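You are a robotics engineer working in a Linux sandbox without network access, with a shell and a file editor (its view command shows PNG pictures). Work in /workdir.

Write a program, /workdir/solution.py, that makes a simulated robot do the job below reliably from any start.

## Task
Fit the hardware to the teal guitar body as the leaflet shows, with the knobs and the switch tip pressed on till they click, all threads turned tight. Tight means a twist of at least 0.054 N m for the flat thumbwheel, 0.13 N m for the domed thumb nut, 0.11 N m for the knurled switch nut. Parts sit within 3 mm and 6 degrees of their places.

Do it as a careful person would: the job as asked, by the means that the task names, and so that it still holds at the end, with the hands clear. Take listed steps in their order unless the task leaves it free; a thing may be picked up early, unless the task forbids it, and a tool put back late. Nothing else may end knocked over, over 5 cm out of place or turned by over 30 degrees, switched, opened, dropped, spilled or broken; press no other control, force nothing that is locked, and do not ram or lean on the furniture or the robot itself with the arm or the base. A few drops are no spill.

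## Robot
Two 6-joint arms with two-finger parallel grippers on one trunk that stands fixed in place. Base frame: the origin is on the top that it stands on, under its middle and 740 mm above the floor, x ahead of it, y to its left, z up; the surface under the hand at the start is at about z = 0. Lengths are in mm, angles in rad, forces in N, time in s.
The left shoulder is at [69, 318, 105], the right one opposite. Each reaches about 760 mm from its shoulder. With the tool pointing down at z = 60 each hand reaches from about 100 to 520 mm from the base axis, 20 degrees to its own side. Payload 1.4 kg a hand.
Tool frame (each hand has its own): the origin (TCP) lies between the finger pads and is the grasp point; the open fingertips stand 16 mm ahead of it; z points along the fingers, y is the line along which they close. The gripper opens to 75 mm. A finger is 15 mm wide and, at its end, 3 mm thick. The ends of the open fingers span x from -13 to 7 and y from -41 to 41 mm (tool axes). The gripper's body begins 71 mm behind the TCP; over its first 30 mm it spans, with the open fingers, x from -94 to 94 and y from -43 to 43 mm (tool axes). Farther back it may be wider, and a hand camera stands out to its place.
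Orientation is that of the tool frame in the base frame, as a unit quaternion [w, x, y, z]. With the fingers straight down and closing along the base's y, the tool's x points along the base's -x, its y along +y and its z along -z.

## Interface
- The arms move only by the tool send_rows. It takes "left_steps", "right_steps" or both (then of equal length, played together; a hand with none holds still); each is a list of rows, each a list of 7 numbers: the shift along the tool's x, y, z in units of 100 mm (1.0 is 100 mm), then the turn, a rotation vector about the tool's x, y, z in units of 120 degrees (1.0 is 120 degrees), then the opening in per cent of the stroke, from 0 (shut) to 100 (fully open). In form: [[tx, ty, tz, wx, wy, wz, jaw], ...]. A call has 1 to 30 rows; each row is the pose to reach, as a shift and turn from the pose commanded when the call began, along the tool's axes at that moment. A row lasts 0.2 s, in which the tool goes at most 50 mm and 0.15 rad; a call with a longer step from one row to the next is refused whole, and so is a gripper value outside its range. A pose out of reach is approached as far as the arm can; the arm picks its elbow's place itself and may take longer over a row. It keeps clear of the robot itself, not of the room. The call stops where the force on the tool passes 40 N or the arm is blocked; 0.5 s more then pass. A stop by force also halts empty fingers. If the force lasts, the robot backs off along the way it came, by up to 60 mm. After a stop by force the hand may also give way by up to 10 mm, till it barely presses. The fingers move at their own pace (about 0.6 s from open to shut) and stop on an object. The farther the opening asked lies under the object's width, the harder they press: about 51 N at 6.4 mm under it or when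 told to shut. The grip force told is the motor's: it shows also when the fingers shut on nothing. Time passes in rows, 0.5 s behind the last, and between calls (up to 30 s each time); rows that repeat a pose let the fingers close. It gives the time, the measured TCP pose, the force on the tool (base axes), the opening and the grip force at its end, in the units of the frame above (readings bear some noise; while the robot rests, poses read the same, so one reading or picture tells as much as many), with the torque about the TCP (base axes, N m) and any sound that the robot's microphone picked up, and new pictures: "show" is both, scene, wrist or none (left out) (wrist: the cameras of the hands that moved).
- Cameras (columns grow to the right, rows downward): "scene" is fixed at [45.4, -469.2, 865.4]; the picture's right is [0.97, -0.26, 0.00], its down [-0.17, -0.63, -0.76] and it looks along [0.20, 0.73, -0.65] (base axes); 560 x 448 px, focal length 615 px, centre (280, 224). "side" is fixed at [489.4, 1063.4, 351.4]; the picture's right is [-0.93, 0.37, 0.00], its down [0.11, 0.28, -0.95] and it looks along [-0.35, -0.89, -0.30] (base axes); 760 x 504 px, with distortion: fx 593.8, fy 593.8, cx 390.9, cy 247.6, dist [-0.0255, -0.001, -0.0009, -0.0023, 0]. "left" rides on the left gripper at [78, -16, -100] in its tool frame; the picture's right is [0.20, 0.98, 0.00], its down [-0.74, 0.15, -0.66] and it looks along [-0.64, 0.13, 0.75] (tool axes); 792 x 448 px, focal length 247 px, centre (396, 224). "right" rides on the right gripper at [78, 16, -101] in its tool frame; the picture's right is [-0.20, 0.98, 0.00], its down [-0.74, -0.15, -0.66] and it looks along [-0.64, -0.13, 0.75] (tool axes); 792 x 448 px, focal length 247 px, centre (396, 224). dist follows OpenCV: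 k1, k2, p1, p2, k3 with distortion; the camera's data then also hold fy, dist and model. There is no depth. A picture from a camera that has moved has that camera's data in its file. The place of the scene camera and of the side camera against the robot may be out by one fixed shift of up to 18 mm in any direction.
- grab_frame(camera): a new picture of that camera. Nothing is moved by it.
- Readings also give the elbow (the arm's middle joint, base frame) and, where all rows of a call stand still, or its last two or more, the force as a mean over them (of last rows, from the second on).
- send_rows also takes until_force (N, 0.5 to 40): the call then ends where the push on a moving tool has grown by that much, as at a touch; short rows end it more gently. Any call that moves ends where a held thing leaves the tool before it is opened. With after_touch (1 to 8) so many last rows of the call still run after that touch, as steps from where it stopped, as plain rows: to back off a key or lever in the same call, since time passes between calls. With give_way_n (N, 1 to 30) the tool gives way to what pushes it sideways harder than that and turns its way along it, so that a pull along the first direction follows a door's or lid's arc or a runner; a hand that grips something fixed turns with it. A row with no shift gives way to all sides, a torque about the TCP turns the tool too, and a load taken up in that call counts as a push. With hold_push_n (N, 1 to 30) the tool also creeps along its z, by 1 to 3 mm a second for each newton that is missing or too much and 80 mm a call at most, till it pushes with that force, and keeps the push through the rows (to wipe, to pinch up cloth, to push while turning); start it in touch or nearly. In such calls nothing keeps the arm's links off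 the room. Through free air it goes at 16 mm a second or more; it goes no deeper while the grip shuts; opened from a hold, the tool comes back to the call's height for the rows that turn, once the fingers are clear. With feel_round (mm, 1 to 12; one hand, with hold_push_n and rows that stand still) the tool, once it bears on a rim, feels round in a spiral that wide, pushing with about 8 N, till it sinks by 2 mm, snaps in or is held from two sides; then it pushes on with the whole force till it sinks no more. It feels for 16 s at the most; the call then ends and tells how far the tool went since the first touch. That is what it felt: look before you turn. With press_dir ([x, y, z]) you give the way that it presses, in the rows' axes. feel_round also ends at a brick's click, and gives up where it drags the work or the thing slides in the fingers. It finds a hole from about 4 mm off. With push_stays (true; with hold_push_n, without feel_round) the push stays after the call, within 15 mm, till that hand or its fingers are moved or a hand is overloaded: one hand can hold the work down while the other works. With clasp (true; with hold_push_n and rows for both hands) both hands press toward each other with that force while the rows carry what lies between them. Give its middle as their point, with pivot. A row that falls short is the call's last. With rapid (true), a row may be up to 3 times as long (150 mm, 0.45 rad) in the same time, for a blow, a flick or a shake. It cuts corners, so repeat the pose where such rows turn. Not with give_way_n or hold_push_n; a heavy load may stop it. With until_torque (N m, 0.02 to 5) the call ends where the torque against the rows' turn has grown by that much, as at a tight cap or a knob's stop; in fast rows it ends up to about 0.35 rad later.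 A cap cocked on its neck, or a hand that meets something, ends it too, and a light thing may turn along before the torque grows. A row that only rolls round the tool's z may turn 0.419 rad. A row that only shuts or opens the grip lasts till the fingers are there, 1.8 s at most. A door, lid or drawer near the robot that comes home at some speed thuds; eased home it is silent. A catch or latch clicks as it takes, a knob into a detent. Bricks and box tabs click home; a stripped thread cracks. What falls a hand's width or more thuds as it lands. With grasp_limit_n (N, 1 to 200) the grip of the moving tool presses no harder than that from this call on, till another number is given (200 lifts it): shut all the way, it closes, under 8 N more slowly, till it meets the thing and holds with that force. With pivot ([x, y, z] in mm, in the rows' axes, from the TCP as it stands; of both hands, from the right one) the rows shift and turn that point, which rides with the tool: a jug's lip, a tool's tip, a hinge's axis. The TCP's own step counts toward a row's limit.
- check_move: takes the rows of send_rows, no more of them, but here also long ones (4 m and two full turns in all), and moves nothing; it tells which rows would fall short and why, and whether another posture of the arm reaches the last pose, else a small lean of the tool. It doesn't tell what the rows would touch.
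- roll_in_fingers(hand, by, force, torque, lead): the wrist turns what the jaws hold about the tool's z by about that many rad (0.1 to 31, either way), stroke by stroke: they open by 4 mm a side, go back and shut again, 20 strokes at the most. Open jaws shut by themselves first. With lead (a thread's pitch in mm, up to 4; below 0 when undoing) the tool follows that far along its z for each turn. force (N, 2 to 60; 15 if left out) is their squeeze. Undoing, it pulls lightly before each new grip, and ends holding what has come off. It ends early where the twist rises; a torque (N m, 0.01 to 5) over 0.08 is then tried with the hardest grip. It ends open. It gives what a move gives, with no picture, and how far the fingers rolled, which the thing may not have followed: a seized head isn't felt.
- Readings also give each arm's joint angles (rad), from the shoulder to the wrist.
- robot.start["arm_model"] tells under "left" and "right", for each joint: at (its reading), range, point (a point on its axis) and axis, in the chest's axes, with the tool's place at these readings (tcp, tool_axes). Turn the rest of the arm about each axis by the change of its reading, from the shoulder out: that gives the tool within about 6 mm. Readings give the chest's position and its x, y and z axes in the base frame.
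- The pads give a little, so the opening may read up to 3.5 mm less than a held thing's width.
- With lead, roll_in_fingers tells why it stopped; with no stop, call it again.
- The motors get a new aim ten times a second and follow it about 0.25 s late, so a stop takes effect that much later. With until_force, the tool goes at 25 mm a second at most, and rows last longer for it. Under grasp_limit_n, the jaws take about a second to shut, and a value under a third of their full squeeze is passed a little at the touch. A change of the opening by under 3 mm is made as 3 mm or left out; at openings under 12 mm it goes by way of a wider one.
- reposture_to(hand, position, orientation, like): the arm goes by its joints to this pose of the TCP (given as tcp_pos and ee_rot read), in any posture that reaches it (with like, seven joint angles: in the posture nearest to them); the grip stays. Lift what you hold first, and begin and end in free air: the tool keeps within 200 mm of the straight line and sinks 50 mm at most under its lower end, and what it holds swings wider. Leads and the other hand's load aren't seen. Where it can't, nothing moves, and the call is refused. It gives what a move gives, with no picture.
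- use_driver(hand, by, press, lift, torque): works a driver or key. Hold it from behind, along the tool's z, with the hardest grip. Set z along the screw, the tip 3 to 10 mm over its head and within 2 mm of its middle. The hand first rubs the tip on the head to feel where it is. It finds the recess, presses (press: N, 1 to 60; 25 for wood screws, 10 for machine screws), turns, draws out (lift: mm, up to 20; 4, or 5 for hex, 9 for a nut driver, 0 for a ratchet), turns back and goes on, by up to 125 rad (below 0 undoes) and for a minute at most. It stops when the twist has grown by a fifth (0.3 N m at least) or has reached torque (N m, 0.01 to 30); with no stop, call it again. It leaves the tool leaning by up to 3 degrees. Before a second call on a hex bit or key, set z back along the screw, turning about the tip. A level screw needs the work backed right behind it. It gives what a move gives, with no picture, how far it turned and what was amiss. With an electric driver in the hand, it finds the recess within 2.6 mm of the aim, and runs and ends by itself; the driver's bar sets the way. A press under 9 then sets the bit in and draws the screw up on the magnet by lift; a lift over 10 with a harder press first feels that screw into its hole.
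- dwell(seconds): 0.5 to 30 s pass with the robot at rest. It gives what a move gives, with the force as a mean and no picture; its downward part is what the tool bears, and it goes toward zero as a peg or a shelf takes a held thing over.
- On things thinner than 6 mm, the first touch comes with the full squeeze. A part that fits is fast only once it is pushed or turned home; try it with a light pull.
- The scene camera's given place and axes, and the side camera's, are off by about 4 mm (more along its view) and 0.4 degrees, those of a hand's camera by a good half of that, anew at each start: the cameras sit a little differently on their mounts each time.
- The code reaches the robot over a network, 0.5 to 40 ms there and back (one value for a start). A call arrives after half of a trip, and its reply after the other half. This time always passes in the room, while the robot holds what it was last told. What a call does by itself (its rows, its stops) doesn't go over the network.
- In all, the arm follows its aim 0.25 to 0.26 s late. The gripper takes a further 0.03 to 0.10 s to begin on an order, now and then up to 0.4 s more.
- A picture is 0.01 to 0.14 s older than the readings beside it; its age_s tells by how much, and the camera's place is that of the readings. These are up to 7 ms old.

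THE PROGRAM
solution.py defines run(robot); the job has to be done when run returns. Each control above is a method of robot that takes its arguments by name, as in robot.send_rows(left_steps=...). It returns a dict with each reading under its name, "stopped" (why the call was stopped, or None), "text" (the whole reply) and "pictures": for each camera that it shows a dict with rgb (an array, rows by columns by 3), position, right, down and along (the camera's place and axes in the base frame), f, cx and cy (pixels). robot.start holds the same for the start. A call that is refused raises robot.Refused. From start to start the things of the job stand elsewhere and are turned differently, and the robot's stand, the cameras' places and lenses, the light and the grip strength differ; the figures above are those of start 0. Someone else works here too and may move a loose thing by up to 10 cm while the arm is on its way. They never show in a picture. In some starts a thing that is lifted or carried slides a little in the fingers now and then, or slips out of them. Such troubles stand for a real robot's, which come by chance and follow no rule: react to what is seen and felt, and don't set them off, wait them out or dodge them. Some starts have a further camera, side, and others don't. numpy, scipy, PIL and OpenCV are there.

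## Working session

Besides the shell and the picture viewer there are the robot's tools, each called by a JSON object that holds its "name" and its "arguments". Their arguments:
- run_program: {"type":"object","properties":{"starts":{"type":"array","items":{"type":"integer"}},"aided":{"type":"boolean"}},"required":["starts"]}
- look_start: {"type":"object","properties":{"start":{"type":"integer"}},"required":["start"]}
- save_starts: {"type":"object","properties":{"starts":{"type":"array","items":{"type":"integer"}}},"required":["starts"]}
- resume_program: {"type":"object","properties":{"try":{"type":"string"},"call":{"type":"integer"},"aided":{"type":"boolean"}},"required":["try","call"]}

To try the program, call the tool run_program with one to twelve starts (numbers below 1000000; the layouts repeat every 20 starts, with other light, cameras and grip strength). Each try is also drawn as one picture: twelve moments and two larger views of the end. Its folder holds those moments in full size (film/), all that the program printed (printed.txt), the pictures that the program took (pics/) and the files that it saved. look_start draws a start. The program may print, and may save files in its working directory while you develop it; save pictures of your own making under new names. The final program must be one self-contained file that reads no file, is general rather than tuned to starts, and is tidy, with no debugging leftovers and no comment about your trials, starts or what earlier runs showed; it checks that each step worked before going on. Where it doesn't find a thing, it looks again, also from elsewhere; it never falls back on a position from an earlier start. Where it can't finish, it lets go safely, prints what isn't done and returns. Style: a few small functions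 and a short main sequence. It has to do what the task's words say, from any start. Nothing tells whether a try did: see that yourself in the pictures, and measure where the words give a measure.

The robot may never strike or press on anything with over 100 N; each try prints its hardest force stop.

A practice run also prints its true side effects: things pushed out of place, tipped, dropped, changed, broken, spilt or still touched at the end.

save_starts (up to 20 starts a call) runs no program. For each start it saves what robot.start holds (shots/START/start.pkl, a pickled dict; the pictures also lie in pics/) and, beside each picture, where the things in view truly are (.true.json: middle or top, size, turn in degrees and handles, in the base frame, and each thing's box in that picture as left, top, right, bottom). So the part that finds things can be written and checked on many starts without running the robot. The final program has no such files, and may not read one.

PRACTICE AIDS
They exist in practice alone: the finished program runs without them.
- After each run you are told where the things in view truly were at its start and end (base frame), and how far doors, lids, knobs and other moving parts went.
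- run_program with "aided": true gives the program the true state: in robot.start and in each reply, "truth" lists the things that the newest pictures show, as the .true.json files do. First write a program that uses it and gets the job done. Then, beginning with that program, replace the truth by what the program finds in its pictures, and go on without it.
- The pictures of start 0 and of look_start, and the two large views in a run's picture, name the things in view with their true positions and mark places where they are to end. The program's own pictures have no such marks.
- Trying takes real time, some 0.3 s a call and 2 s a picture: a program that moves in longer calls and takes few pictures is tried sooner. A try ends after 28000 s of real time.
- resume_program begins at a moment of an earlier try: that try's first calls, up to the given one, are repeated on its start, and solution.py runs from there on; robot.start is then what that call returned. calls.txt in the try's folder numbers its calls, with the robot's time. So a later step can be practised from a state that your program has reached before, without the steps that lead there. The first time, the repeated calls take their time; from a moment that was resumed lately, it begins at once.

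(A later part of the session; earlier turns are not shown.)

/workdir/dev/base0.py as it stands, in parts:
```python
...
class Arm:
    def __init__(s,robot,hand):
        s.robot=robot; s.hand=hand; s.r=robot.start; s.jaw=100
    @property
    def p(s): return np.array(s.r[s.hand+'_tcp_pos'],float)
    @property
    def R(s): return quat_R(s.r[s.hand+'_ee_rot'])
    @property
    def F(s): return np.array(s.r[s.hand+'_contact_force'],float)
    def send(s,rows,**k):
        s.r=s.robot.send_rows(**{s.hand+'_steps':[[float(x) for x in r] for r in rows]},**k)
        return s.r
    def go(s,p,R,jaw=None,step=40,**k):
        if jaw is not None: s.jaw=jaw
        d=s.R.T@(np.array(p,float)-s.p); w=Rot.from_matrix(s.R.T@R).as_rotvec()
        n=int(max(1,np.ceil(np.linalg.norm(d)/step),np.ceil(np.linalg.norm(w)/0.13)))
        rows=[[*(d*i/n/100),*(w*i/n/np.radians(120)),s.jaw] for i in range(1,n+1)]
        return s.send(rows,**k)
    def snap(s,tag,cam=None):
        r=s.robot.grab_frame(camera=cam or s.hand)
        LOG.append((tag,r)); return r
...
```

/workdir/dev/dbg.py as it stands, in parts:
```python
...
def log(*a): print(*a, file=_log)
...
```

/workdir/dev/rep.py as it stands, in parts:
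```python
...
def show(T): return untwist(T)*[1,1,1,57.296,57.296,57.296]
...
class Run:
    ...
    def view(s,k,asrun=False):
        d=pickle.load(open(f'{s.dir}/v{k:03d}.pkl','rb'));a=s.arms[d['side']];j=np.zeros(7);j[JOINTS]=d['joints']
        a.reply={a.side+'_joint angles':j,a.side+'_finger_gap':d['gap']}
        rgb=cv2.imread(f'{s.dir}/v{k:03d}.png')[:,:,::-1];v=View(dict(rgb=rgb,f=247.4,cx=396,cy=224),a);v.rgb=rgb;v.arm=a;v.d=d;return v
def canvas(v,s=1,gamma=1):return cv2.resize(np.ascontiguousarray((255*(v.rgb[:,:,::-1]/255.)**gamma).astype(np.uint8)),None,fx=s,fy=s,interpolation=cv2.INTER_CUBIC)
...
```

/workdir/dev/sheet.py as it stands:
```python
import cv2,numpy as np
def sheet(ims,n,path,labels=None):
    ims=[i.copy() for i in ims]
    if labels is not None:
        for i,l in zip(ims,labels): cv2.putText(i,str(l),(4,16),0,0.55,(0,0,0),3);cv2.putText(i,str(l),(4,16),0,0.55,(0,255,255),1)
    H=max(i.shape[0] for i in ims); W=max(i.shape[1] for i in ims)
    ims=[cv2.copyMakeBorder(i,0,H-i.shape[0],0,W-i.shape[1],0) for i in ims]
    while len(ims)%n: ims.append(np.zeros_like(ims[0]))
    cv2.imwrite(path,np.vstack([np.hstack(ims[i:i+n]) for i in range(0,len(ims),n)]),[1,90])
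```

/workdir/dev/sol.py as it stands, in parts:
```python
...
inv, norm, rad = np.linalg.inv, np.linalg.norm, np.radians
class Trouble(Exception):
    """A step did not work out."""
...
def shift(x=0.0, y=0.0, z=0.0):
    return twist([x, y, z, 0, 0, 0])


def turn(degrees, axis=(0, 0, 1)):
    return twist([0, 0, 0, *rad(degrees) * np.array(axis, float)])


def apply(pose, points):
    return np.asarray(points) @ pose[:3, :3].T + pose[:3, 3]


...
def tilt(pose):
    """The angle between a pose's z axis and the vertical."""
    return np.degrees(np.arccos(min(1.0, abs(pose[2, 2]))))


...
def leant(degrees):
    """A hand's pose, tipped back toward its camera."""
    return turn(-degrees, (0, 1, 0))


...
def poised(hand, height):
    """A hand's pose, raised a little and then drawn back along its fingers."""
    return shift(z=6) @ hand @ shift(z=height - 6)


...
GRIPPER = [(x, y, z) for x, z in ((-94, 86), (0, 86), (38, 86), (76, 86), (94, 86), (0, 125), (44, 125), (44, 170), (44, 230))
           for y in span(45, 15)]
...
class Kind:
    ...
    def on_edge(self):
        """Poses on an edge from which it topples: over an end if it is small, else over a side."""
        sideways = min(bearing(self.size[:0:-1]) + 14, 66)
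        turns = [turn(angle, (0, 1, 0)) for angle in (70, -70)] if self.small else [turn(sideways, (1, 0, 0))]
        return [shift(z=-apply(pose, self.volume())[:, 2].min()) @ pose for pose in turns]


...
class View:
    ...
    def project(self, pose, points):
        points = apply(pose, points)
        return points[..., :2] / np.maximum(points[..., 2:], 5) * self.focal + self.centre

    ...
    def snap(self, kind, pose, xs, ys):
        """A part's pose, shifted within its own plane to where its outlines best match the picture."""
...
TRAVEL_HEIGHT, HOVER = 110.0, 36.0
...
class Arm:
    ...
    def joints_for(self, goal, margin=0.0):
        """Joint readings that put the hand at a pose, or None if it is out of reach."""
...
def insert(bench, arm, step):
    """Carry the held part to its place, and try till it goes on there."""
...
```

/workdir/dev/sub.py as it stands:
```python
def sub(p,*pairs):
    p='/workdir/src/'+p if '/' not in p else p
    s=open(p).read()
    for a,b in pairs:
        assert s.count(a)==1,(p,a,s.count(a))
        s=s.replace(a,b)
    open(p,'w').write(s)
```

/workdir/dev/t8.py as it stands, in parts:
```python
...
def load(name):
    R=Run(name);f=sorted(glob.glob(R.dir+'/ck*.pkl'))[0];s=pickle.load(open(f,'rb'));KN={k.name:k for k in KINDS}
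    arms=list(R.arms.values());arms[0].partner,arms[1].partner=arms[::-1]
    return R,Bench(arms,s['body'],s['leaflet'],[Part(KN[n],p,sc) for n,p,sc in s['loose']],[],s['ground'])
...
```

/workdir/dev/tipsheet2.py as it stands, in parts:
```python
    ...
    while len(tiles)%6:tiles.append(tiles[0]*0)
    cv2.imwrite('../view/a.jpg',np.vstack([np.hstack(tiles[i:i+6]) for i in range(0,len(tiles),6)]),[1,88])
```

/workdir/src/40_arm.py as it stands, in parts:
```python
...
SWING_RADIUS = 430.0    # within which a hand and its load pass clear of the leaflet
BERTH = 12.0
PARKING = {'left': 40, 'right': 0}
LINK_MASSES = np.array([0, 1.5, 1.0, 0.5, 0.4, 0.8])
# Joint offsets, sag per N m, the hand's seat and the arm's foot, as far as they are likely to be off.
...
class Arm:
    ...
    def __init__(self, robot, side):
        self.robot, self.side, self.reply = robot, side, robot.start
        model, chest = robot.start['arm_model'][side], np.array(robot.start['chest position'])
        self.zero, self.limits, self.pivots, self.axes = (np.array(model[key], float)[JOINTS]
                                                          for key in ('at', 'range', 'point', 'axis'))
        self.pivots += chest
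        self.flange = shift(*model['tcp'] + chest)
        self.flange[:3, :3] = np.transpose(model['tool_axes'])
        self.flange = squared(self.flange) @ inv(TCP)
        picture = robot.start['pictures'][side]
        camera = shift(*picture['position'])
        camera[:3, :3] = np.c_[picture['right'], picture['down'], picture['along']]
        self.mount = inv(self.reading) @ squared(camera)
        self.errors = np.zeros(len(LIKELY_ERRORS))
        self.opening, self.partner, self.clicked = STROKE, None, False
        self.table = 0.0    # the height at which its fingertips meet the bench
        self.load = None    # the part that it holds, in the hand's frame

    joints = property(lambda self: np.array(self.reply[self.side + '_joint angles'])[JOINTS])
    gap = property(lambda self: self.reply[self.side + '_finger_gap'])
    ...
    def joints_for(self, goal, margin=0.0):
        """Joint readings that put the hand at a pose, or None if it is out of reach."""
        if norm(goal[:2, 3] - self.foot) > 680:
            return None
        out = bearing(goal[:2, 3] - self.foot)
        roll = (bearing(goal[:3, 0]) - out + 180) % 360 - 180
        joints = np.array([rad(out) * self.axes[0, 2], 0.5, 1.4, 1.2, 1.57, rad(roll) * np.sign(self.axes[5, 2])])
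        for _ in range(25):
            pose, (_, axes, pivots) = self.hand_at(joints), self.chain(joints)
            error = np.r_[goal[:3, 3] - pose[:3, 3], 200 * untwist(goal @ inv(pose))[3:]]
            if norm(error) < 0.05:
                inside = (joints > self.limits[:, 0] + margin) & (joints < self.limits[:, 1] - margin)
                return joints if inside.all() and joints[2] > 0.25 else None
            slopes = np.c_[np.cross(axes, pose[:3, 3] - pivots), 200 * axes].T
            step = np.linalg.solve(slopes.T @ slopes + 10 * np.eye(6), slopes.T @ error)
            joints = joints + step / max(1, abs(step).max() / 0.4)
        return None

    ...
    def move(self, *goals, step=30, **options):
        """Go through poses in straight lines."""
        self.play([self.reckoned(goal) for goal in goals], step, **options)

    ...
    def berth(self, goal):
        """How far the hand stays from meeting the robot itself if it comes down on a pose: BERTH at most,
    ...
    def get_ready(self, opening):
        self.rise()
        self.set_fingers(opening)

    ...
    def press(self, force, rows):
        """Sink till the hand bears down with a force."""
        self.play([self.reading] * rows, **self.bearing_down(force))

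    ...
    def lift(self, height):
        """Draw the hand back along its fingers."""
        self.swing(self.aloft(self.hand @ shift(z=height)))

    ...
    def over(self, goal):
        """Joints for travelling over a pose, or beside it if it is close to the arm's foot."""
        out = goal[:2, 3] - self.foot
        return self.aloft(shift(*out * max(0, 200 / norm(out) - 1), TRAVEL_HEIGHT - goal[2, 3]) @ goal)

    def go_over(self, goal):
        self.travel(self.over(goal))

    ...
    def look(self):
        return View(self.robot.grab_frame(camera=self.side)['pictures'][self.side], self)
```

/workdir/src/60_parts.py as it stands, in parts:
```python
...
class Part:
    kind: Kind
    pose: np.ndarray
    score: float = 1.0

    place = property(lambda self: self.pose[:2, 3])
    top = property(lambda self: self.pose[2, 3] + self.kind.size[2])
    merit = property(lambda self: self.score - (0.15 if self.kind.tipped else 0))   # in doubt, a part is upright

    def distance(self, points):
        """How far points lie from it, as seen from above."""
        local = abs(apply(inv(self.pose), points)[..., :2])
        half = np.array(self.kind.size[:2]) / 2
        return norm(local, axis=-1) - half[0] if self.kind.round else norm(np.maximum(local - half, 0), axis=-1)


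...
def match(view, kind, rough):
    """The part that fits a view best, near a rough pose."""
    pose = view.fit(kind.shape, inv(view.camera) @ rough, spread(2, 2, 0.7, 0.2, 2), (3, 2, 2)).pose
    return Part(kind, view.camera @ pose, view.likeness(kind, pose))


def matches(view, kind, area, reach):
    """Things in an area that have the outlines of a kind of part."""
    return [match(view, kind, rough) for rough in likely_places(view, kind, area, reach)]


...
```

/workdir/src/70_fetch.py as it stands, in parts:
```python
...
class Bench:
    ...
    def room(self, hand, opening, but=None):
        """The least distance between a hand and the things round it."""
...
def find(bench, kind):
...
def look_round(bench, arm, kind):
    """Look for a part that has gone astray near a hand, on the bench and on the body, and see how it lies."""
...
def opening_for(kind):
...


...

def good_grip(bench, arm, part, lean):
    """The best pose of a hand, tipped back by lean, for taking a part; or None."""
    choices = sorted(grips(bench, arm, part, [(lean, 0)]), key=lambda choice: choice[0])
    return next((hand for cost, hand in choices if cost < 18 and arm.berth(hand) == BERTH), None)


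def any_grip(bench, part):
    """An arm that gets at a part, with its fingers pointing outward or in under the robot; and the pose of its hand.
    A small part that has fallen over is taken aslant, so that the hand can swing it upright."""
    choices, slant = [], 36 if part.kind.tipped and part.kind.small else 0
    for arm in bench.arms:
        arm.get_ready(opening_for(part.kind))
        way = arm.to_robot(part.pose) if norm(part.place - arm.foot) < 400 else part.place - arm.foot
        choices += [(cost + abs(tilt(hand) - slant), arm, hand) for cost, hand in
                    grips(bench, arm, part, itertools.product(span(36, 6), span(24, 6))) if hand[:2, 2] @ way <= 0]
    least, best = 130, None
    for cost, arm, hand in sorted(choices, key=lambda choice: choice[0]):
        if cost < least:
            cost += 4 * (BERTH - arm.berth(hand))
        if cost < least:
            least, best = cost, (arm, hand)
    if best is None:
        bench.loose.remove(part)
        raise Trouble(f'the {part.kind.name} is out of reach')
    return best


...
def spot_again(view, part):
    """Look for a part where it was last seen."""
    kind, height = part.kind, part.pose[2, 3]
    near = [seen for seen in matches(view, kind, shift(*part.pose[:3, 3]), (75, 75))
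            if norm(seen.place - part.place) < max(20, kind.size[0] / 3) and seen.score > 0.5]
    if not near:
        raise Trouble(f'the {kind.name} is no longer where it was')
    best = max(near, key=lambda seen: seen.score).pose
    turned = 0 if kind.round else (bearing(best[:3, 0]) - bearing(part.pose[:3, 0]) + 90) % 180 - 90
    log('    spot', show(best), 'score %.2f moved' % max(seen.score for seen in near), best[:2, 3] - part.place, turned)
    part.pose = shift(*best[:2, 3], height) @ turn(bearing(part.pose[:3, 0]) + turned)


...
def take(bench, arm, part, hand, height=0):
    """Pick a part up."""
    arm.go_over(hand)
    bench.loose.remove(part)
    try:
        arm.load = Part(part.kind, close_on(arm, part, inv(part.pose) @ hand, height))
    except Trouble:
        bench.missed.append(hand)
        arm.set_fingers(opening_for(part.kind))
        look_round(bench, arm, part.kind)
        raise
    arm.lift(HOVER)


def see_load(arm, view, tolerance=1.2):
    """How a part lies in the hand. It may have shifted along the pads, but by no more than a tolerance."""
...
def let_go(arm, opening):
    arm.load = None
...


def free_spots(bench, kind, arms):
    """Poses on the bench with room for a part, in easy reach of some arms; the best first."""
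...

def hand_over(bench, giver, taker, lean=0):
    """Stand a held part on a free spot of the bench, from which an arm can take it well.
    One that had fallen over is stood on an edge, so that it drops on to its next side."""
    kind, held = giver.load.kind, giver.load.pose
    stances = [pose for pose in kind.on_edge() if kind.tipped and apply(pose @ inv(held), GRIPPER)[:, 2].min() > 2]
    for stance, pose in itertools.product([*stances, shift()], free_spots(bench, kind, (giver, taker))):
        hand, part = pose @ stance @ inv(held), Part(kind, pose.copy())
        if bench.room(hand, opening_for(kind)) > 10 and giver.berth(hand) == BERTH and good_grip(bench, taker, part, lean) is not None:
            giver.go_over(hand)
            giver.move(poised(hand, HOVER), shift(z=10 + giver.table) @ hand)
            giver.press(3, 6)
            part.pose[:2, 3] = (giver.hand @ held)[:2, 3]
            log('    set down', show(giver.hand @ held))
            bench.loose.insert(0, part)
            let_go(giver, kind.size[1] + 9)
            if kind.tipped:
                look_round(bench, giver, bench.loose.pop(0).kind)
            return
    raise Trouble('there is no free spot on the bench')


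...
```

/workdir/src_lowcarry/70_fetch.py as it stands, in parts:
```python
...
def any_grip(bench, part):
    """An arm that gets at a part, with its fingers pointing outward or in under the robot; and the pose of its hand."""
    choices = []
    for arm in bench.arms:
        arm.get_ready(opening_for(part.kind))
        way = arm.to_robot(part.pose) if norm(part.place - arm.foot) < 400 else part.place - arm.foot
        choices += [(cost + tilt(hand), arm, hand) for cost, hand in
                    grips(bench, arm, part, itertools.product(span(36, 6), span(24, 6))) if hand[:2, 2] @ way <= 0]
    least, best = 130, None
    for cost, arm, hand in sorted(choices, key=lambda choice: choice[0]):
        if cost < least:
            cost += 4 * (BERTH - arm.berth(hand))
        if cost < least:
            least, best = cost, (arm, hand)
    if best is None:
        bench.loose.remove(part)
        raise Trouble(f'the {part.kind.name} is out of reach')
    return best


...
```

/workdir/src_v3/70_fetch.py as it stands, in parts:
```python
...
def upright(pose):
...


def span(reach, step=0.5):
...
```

```bash
cd /workdir/runs; f=042_start104/log.txt; grep -n -E "view (31|53|59|76|113|134)\]" $f; for v in 31 53 76 113; do a=$(grep -n "view $v\]" $f | cut -d: -f1); sed -n "$((a-3)),+8p" $f | cut -c1-170; echo; done; cd ../dev; cat > t9.py <<'EOF'
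from rep import *
tiles=[]
for name,k in (('042_start104',31),('042_start104',53),('042_start104',59),('042_start104',76),('042_start133',38),('042_start133',74),('042_start133',134),('042_start133',141)):
    R=Run(name);v=R.view(k);im=canvas(v);cv2.putText(im,f'{name} {k}',(5,20),0,0.6,(255,255,255),2);tiles.append(im[:400,96:696])
cv2.imwrite('../view/a.jpg',np.vstack([np.hstack(tiles[i:i+2]) for i in range(0,8,2)]))
EOF
python3 t9.py
```

```text
114:  [view 31]
236:  [view 53]
260:  [view 59]
363:  [view 76]
568:  [view 113]
678:  [view 134]
  #69 t=129.5 rows r n=15  z=124.3 Fz=-0.5 gap=38.0 
  #70 t=131.3 rows r n=5  z=125.4 Fz=-2.3 gap=38.0 
  #71 t=133.2 rows r n=7  z=42.9 Fz=-0.2 gap=38.0 
  [view 31]
  #73 t=134.2 rows r n=1  z=42.9 Fz=1.1 gap=38.0 
  #74 t=135.5 rows r n=2  z=119.1 Fz=1.7 gap=38.0 
  #75 t=136.8 rows r n=1  z=118.6 Fz=-1.5 gap=75.0 
  #76 t=138.3 rows r n=3  z=126.6 Fz=-2.4 gap=75.0 
  [view 32]

  #173 t=273.8 rows r n=10  z=126.1 Fz=-2.0 gap=37.9 
  #175 t=279.3 rows l n=24  z=124.5 Fz=-0.8 gap=38.0 
  #176 t=281.1 rows l n=6  z=50.6 Fz=0.8 gap=38.0 
  [view 53]
  #178 t=282.0 rows l n=1  z=50.6 Fz=0.6 gap=38.0 
  #179 t=283.0 rows l n=2  z=118.8 Fz=-1.5 gap=38.0 
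  #180 t=284.0 rows l n=1  z=119.5 Fz=-0.9 gap=75.0 
  #181 t=286.0 rows l n=7  z=130.2 Fz=-2.6 gap=75.0 
  [view 54]

  #285 t=428.1 rows l n=10  z=126.7 Fz=-1.6 gap=24.4 
  #288 t=431.3 rows r n=12  z=121.8 Fz=-1.8 gap=24.4 
  #289 t=433.0 rows r n=6  z=48.6 Fz=0.3 gap=24.4 
  [view 76]
  #291 t=433.9 rows r n=1  z=48.6 Fz=0.9 gap=24.4 
  #292 t=435.0 rows r n=2  z=115.4 Fz=-1.7 gap=24.4 
  #293 t=436.6 rows r n=1  z=115.8 Fz=-0.8 gap=75.0 
  #294 t=438.8 rows r n=8  z=130.2 Fz=2.5 gap=75.0 
  [view 77]

  #499 t=682.8 rows r n=1  z=126.5 Fz=-0.1 gap=38.2 
  #501 t=686.0 rows l n=11  z=123.0 Fz=1.6 gap=38.0 
  #502 t=687.8 rows l n=6  z=51.2 Fz=0.3 gap=38.0 
  [view 113]
    spot [114.83  85.42   4.37  -0.01   0.01 152.72] score 0.68 moved [4.9  3.95] -58.83646682403554
  #504 t=688.7 rows l n=1  z=51.2 Fz=0.7 gap=38.0 
  #505 t=689.9 rows l n=2  z=121.3 Fz=0.8 gap=38.0 
  #506 t=690.9 rows l n=1  z=121.8 Fz=-0.2 gap=75.0 
  #507 t=693.9 rows l n=12  z=127.9 Fz=-0.7 gap=75.0 
```

View /workdir/view/a.jpg

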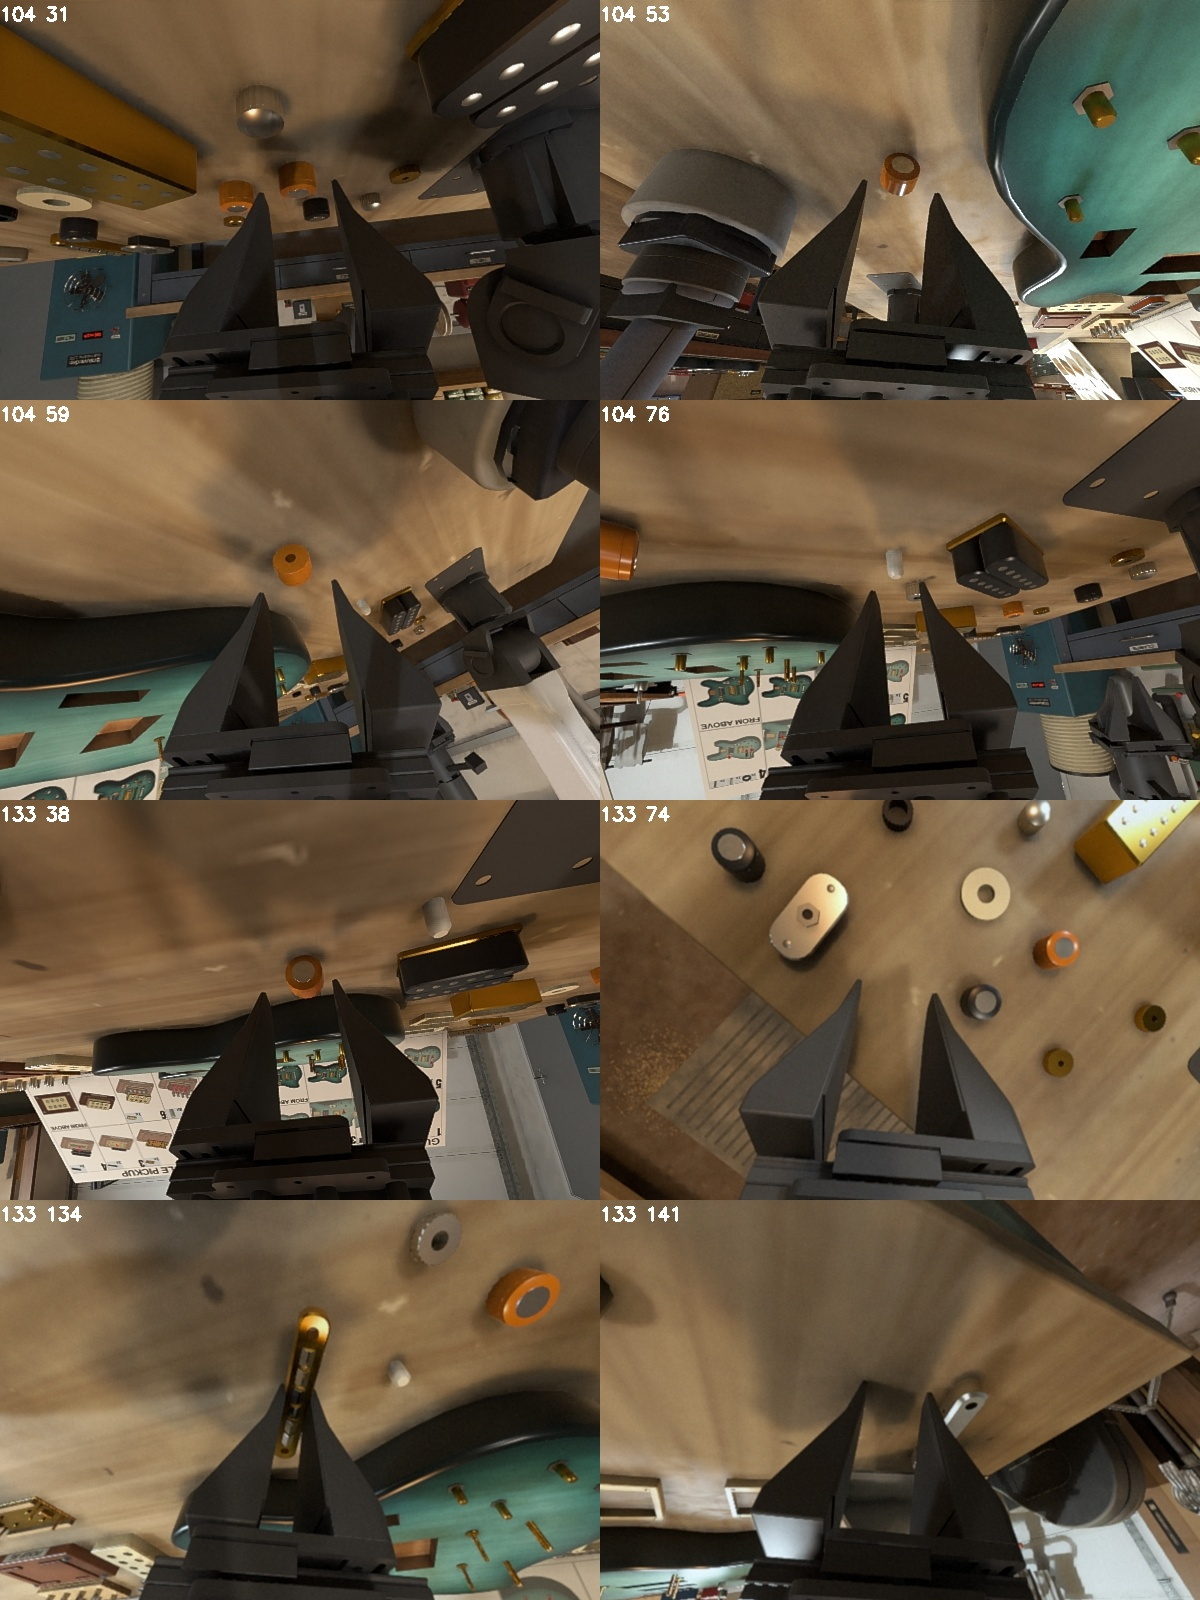

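```bash
cd /workdir/dev; cat > t10.py <<'EOF'
from rep import *
R=Run('042_start133');a=R.arms['left']
for k in (140,147,74):
    v=R.view(k);print(k,v.joints,show(v.arm.hand))
for place,yaw in (((623,450),97.4),((600,470),97.4),((549,496),95)):
  for roll in (0,180):
    for back in (0,12,24,30,36):
      for aside in (0,-12,12,-24,24):
        h=shift(*place,3)@turn(yaw+roll)@turn(aside,(1,0,0))@leant(back)
        js=[a.joints_for(poised(h,z) if z else h,0.04) for z in (0,HOVER)]
        if js[0] is not None or js[1] is not None: print(place,roll,back,aside,*[None if j is None else j[1:5] for j in js])
EOF
python3 t10.py; grep -h -A14 "CHECKPOINT.* 9 tailpiece $" ../runs/038_start133/log.txt | cut -c1-150 | head -30
```

```text
140 [-0.38  1.19  0.3   1.48  1.29 -1.75] [610.89 479.4   36.5    5.57 -22.86 -83.28]
147 [-0.41  0.92  0.84  1.16  1.06 -1.8 ] [610.14 456.84  41.19   2.11 -36.81 -84.87]
74 [-1.09  0.63  1.57  1.36  1.01  1.  ] [331.32 511.64  35.79 -38.14  21.21 116.72]
(623, 450) 0 0 -24 [0.97 0.93 0.93 1.47] [0.89 0.94 1.   1.46]
(623, 450) 0 12 -24 [0.89 1.05 0.85 1.7 ] [0.81 1.06 0.91 1.71]
(623, 450) 0 24 -24 [0.87 1.09 0.81 1.94] [0.8  1.1  0.89 1.95]
(623, 450) 0 30 -24 [0.88 1.09 0.81 2.06] [0.81 1.1  0.89 2.08]
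(623, 450) 0 36 -24 [0.9  1.08 0.83 2.18] [0.84 1.07 0.92 2.2 ]
(623, 450) 180 0 24 [0.88 1.08 0.84 1.54] [0.8  1.09 0.91 1.54]
(623, 450) 180 12 24 [0.9  1.03 0.91 1.3 ] [0.83 1.02 0.99 1.3 ]
(623, 450) 180 24 24 [0.97 0.9  1.04 1.07] [0.93 0.86 1.13 1.06]
(623, 450) 180 30 24 [1.04 0.78 1.13 0.96] [1.02 0.71 1.25 0.95]
(623, 450) 180 36 24 [1.15 0.59 1.28 0.85] [1.2  0.38 1.47 0.84]
(600, 470) 0 0 -24 [0.89 1.07 0.87 1.45] [0.81 1.07 0.94 1.44]
(600, 470) 0 12 -12 [1.19 0.42 1.38 1.73] None
(600, 470) 0 12 -24 [0.82 1.19 0.78 1.68] [0.73 1.2  0.85 1.68]
(600, 470) 0 24 -12 [1.08 0.63 1.25 1.95] [1.07 0.52 1.38 1.96]
(600, 470) 0 24 -24 [0.79 1.25 0.72 1.92] [0.71 1.26 0.8  1.93]
(600, 470) 0 30 -12 [1.07 0.67 1.23 2.06] [1.06 0.57 1.36 2.07]
(600, 470) 0 30 -24 [0.79 1.26 0.71 2.04] [0.72 1.27 0.79 2.06]
(600, 470) 0 36 -12 [1.08 0.69 1.22 2.18] [1.07 0.58 1.35 2.18]
(600, 470) 0 36 -24 [0.8  1.26 0.71 2.16] [0.74 1.26 0.8  2.18]
(600, 470) 180 0 12 [1.11 0.6  1.31 1.55] [1.12 0.43 1.47 1.55]
(600, 470) 180 0 24 [0.8  1.24 0.78 1.52] [0.72 1.24 0.85 1.52]
(600, 470) 180 12 24 [0.82 1.17 0.86 1.28] [0.75 1.16 0.95 1.28]
(600, 470) 180 24 24 [0.9  1.03 1.   1.05] [0.86 0.98 1.11 1.05]
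(600, 470) 180 30 24 [0.97 0.91 1.11 0.94] [0.94 0.84 1.23 0.94]
(600, 470) 180 36 24 [1.07 0.75 1.25 0.84] [1.08 0.61 1.41 0.84]
(549, 496) 0 0 -12 [0.99 0.83 1.23 1.48] [0.96 0.73 1.35 1.48]
(549, 496) 0 0 -24 [0.75 1.31 0.78 1.39] [0.68 1.3  0.87 1.39]
(549, 496) 0 12 -12 [0.86 1.04 1.07 1.69] [0.82 0.98 1.17 1.7 ]
(549, 496) 0 12 -24 [0.66 1.46 0.65 1.62] [0.57 1.46 0.73 1.62]
(549, 496) 0 24 -12 [0.8  1.17 0.96 1.92] [0.74 1.13 1.06 1.92]
(549, 496) 0 24 -24 [0.61 1.55 0.55 1.86] [0.53 1.56 0.64 1.87]
(549, 496) 0 30 0 [1.1  0.59 1.43 2.07] None
(549, 496) 0 30 -12 [0.78 1.22 0.91 2.03] [0.73 1.18 1.02 2.04]
(549, 496) 0 30 -24 [0.61 1.59 0.52 1.98] [0.52 1.6  0.6  1.99]
(549, 496) 0 36 0 [1.06 0.7  1.36 2.18] None
(549, 496) 0 36 -12 [0.77 1.25 0.88 2.14] [0.72 1.22 0.99 2.15]
(549, 496) 0 36 -24 [0.61 1.61 0.49 2.1 ] [0.53 1.62 0.58 2.12]
(549, 496) 180 0 12 [0.82 1.13 1.07 1.52] [0.77 1.07 1.18 1.52]
(549, 496) 180 0 24 [0.63 1.53 0.66 1.47] [0.54 1.52 0.75 1.46]
(549, 496) 180 12 12 [0.89 0.98 1.22 1.3 ] [0.87 0.88 1.35 1.3 ]
(549, 496) 180 12 24 [0.67 1.42 0.8  1.23] [0.61 1.4  0.9  1.23]
(549, 496) 180 24 12 [1.03 0.72 1.44 1.1 ] None
(549, 496) 180 24 24 [0.77 1.25 0.99 1.02] None
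CHECKPOINT 658 9 tailpiece 
    arm left 0
  #659 t=778.5 rows l n=1  z=127.6 Fz=0.4 gap=31.6 
  #660 t=779.2 rows l n=1  z=127.6 Fz=0.1 gap=31.6 
  cpu 1.4
  #661 t=781.3 rows r n=1  z=127.4 Fz=1.6 gap=28.5 
  #662 t=782.5 rows r n=1  z=128.7 Fz=-1.1 gap=32.4 
  #663 t=787.7 rows r n=20  z=123.9 Fz=1.4 gap=32.4 
  #665 t=792.1 rows l n=18  z=112.2 Fz=-0.8 gap=31.6 
  #666 t=793.5 rows l n=4  z=108.4 Fz=-0.3 gap=31.6 
  #667 t=794.6 rows l n=3  z=56.2 Fz=1.8 gap=31.6 
  [view 156]
    spot [610.8  450.44   1.46   0.01   0.01  96.92] score 0.73 moved [-7.13  1.81] 1.6570909131699665
  #669 t=795.9 rows l n=3  z=22.3 Fz=-0.2 gap=31.6 
  #670 t=796.8 rows l n=2  z=20.3 Fz=0.4 gap=31.6 
```

```bash
cd /workdir/dev; python3 - <<'EOF'
import glob,pickle,numpy as np
for d in sorted(glob.glob('../runs/03[678]_*')):
    J=[(pickle.load(open(f,'rb')),f[-7:-4]) for f in sorted(glob.glob(d+'/v*.pkl'))]
    low=sorted((round(s['joints'][2],2),k,round(s['hand'][2,3]),s['load'] and s['load'][0]) for s,k in J)[:6]
    print(d[8:],[(float(a),*b) for a,*b in low if a<0.8])
EOF
```

```text
036_start113 [(0.59, '145', 52, None), (0.64, '146', 101, None), (0.76, '148', 109, None), (0.78, '005', 122, None)]
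036_start115 [(0.66, '174', 43, None), (0.75, '175', 5, None), (0.77, '031', 37, None)]
036_start81 [(0.79, '177', 40, None)]
036_start82 [(0.63, '230', 41, 'domed nut'), (0.68, '228', 43, None), (0.75, '081', 39, 'washer'), (0.76, '079', 43, None)]
036_start84 []
036_start99 [(0.68, '137', 35, None), (0.7, '138', 3, None), (0.78, '003', 119, None), (0.78, '006', 120, None)]
037_start100 [(0.58, '138', 37, None), (0.71, '149', 36, None), (0.73, '139', 3, None), (0.73, '140', 2, None), (0.74, '120', 116, 'switch nut'), (0.75, '151', 32, 'bridge')]
037_start105 [(0.65, '155', 30, 'tailpiece'), (0.67, '153', 39, None)]
037_start108 [(0.52, '074', 115, None), (0.68, '135', 52, None), (0.68, '141', 51, None), (0.69, '125', 63, 'switch nut'), (0.69, '129', 50, None), (0.7, '124', 69, 'switch nut')]
037_start109 [(0.42, '215', 112, None), (0.62, '217', 111, None), (0.76, '214', 41, None)]
037_start110 [(0.79, '005', 123, None)]
037_start111 [(0.53, '165', 83, None), (0.66, '130', 114, None), (0.66, '140', 107, None), (0.67, '122', 106, 'switch nut'), (0.67, '131', 108, None), (0.68, '068', 116, None)]
038_start104 [(0.67, '163', 39, None), (0.79, '144', 32, None)]
038_start112 [(0.5, '187', 109, None), (0.52, '260', 114, None), (0.57, '262', 112, None), (0.58, '129', 40, None), (0.59, '152', 111, None), (0.6, '263', 107, None)]
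038_start116 [(0.64, '154', 38, None), (0.68, '135', 40, None), (0.76, '117', 114, 'switch nut'), (0.77, '155', 6, None)]
038_start117 []
038_start118 [(0.68, '199', 35, 'domed nut'), (0.7, '197', 40, None), (0.76, '146', 36, None), (0.77, '012', 120, None), (0.78, '009', 119, None)]
038_start133 [(0.35, '159', 110, None), (0.46, '161', 107, None), (0.47, '162', 37, None), (0.63, '164', 47, None), (0.64, '156', 50, None), (0.73, '165', 10, None)]
```

```bash
cd /workdir/dev; cat > ed.py <<'EOF'
from sub import sub
S=lambda f:open('../src/'+f).read()
def between(f,a,b=None): s=S(f);i=s.index(a);return s[i:s.index(b,i) if b else None]
sub('40_arm.py',
("        self.pivots += chest\n","        self.pivots += chest\n        self.limits[2, 0] = LEAST_BEND\n"),
("return joints if inside.all() and joints[2] > 0.25 else None","return joints if inside.all() else None"),
("BERTH = 12.0\n","BERTH = 12.0\nLEAST_BEND = 0.55       # rad; with a straighter elbow the hand wanders\n"),
("""        self.load = None    # the part that it holds, in the hand's frame
""","""        self.load = None    # the part that it holds, in the hand's frame
        self.taken = None   # the pose in which it took that
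"""))
sub('60_parts.py',
("    merit = property(lambda self: self.score - (0.15 if self.kind.tipped else 0))   # in doubt, a part is upright\n",
"""
    @property
    def merit(self):
        \"\"\"Its score, less a doubt if nothing but its outline tells that it has fallen over.\"\"\"
        return self.score - (0.15 if self.kind.tipped and not self.kind.marks else 0)
"""))
sub('70_fetch.py',
(between('70_fetch.py','def good_grip','    choices = sorted(grips'),
'''def good_grip(bench, arm, part, lean):
    """The best pose of a hand, tipped back by lean, for taking a part; or None.
    A small part that has fallen over is taken aslant, so that the hand can swing it upright."""
    if part.kind.tipped:
        lean = 36 if part.kind.small else 0
'''),
(between('70_fetch.py','    """An arm that gets at a part','    for arm in bench.arms:'),
'''    """An arm that gets at a part, with its fingers pointing outward or in under the robot; and the pose of its hand."""
    choices = []
'''),
("cost + abs(tilt(hand) - slant)","cost + tilt(hand)"),
("""    near = [seen for seen in matches(view, kind, shift(*part.pose[:3, 3]), (75, 75))
""","""    nudged = view.camera @ view.snap(kind, inv(view.camera) @ part.pose, span(12, 1), span(12, 1))
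    near = [seen for seen in [match(view, kind, nudged), *matches(view, kind, shift(*part.pose[:3, 3]), (75, 75))]
"""),
("""        raise
    arm.lift(HOVER)
""","""        raise
    arm.taken = arm.hand
    arm.lift(HOVER)
"""),
(between('70_fetch.py','def hand_over'),
'''def resting_pose(bench, giver, taker, lean):
    """The pose of a hand for standing its load on a free spot, from which an arm can take it well; or else for
    putting it back. A part that had fallen over is stood on an edge, so that it drops on to its next side."""
    kind, held = giver.load.kind, giver.load.pose
    stances = [pose for pose in kind.on_edge() if kind.tipped and apply(pose @ inv(held), GRIPPER)[:, 2].min() > 2]
    for stance, pose in itertools.product([*stances, shift()], free_spots(bench, kind, (giver, taker))):
        hand = pose @ stance @ inv(held)
        if (bench.room(hand, opening_for(kind)) > 10 and giver.berth(hand) == BERTH
                and good_grip(bench, taker, Part(kind, pose), lean) is not None):
            return shift(z=giver.table) @ hand
    return giver.taken


def hand_over(bench, giver, taker, lean=0):
    """Set a held part down for an arm to take."""
    kind, hand = giver.load.kind, resting_pose(bench, giver, taker, lean)
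    giver.go_over(hand)
    giver.move(poised(hand, HOVER), shift(z=10) @ hand)
    giver.press(3, 6)
    bench.loose.insert(0, Part(kind, upright(giver.hand @ giver.load.pose)))
    log('    set down', show(giver.hand @ giver.load.pose))
    let_go(giver, kind.size[1] + 9)
    if kind.tipped:
        look_round(bench, giver, bench.loose.pop(0).kind)


def fetch(bench, arm, kind, lean):
    """Get an upright part into a hand that is tipped back by lean, by way of a better spot if need be."""
    for _ in range(4):
        part = find(bench, kind)
        arm.get_ready(opening_for(part.kind))
        giver, hand = arm, good_grip(bench, arm, part, lean)
        if hand is None:
            giver, hand = any_grip(bench, part)
            take(bench, giver, part, hand)
        else:
            take(bench, arm, part, hand, part.kind.grip)
            if not part.kind.tipped:
                arm.load.pose = see_load(arm, arm.look(), 2.2)
                return
        hand_over(bench, giver, arm, lean)
    raise Trouble(f'the {kind.name} is not ready to be taken')
'''))
EOF
python3 ed.py; python3 build.py; grep -h -B1 "ROUND domed" ../runs/042*/log.txt | grep dropped | cut -c1-400; cat > t9.py <<'EOF'
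from rep import *
tiles=[]
for name,k0 in (('042_start104',68),('042_start133',56),('042_start104',121),('042_start104',142)):
    R=Run(name);d=pickle.load(open(f'{R.dir}/lr{k0:03d}.pkl','rb'));row=[]
    c={68:[131.7,-72.8,7],56:[115,71,7],121:[94,85,8],142:[337,345,7]}[k0]
    for k in range(k0,k0+5):
        v=R.view(k);u=v.project(inv(v.camera),np.array([c],float))[0];im=cv2.copyMakeBorder(v.rgb[:,:,::-1],200,200,200,200,0);x,y=(u+200).astype(int);s=22 if k0!=142 else 66
        row.append(cv2.resize(im[y-s:y+s,x-s:x+s],(264,264),interpolation=cv2.INTER_CUBIC))
    tiles.append(np.hstack(row))
cv2.imwrite('../view/a.jpg',np.vstack(tiles))
EOF
python3 t9.py
```

```text
    dropped [(0, 132.0, -73.0, 4.0, 0.81), (0, 131.0, -71.0, 4.0, 0.81), (0, 134.0, -73.0, 4.0, 0.81), (180, 131.0, -74.0, 4.0, 0.78), (180, 132.0, -73.0, 4.0, 0.78), (180, 131.0, -73.0, 4.0, 0.78), (90, 130.0, -71.0, 4.0, 0.58), (90, 133.0, -72.0, 4.0, 0.55), (90, 130.0, -71.0, 4.0, 0.42)]
    dropped [(0, 115.0, 71.0, 3.0, 0.81), (180, 115.0, 71.0, 3.0, 0.79), (180, 115.0, 73.0, 3.0, 0.79), (180, 115.0, 72.0, 3.0, 0.79), (0, 113.0, 70.0, 3.0, 0.74), (0, 116.0, 70.0, 3.0, 0.71), (90, 115.0, 70.0, 3.0, 0.53), (90, 112.0, 71.0, 3.0, 0.48), (90, 116.0, 71.0, 3.0, 0.47)]
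```

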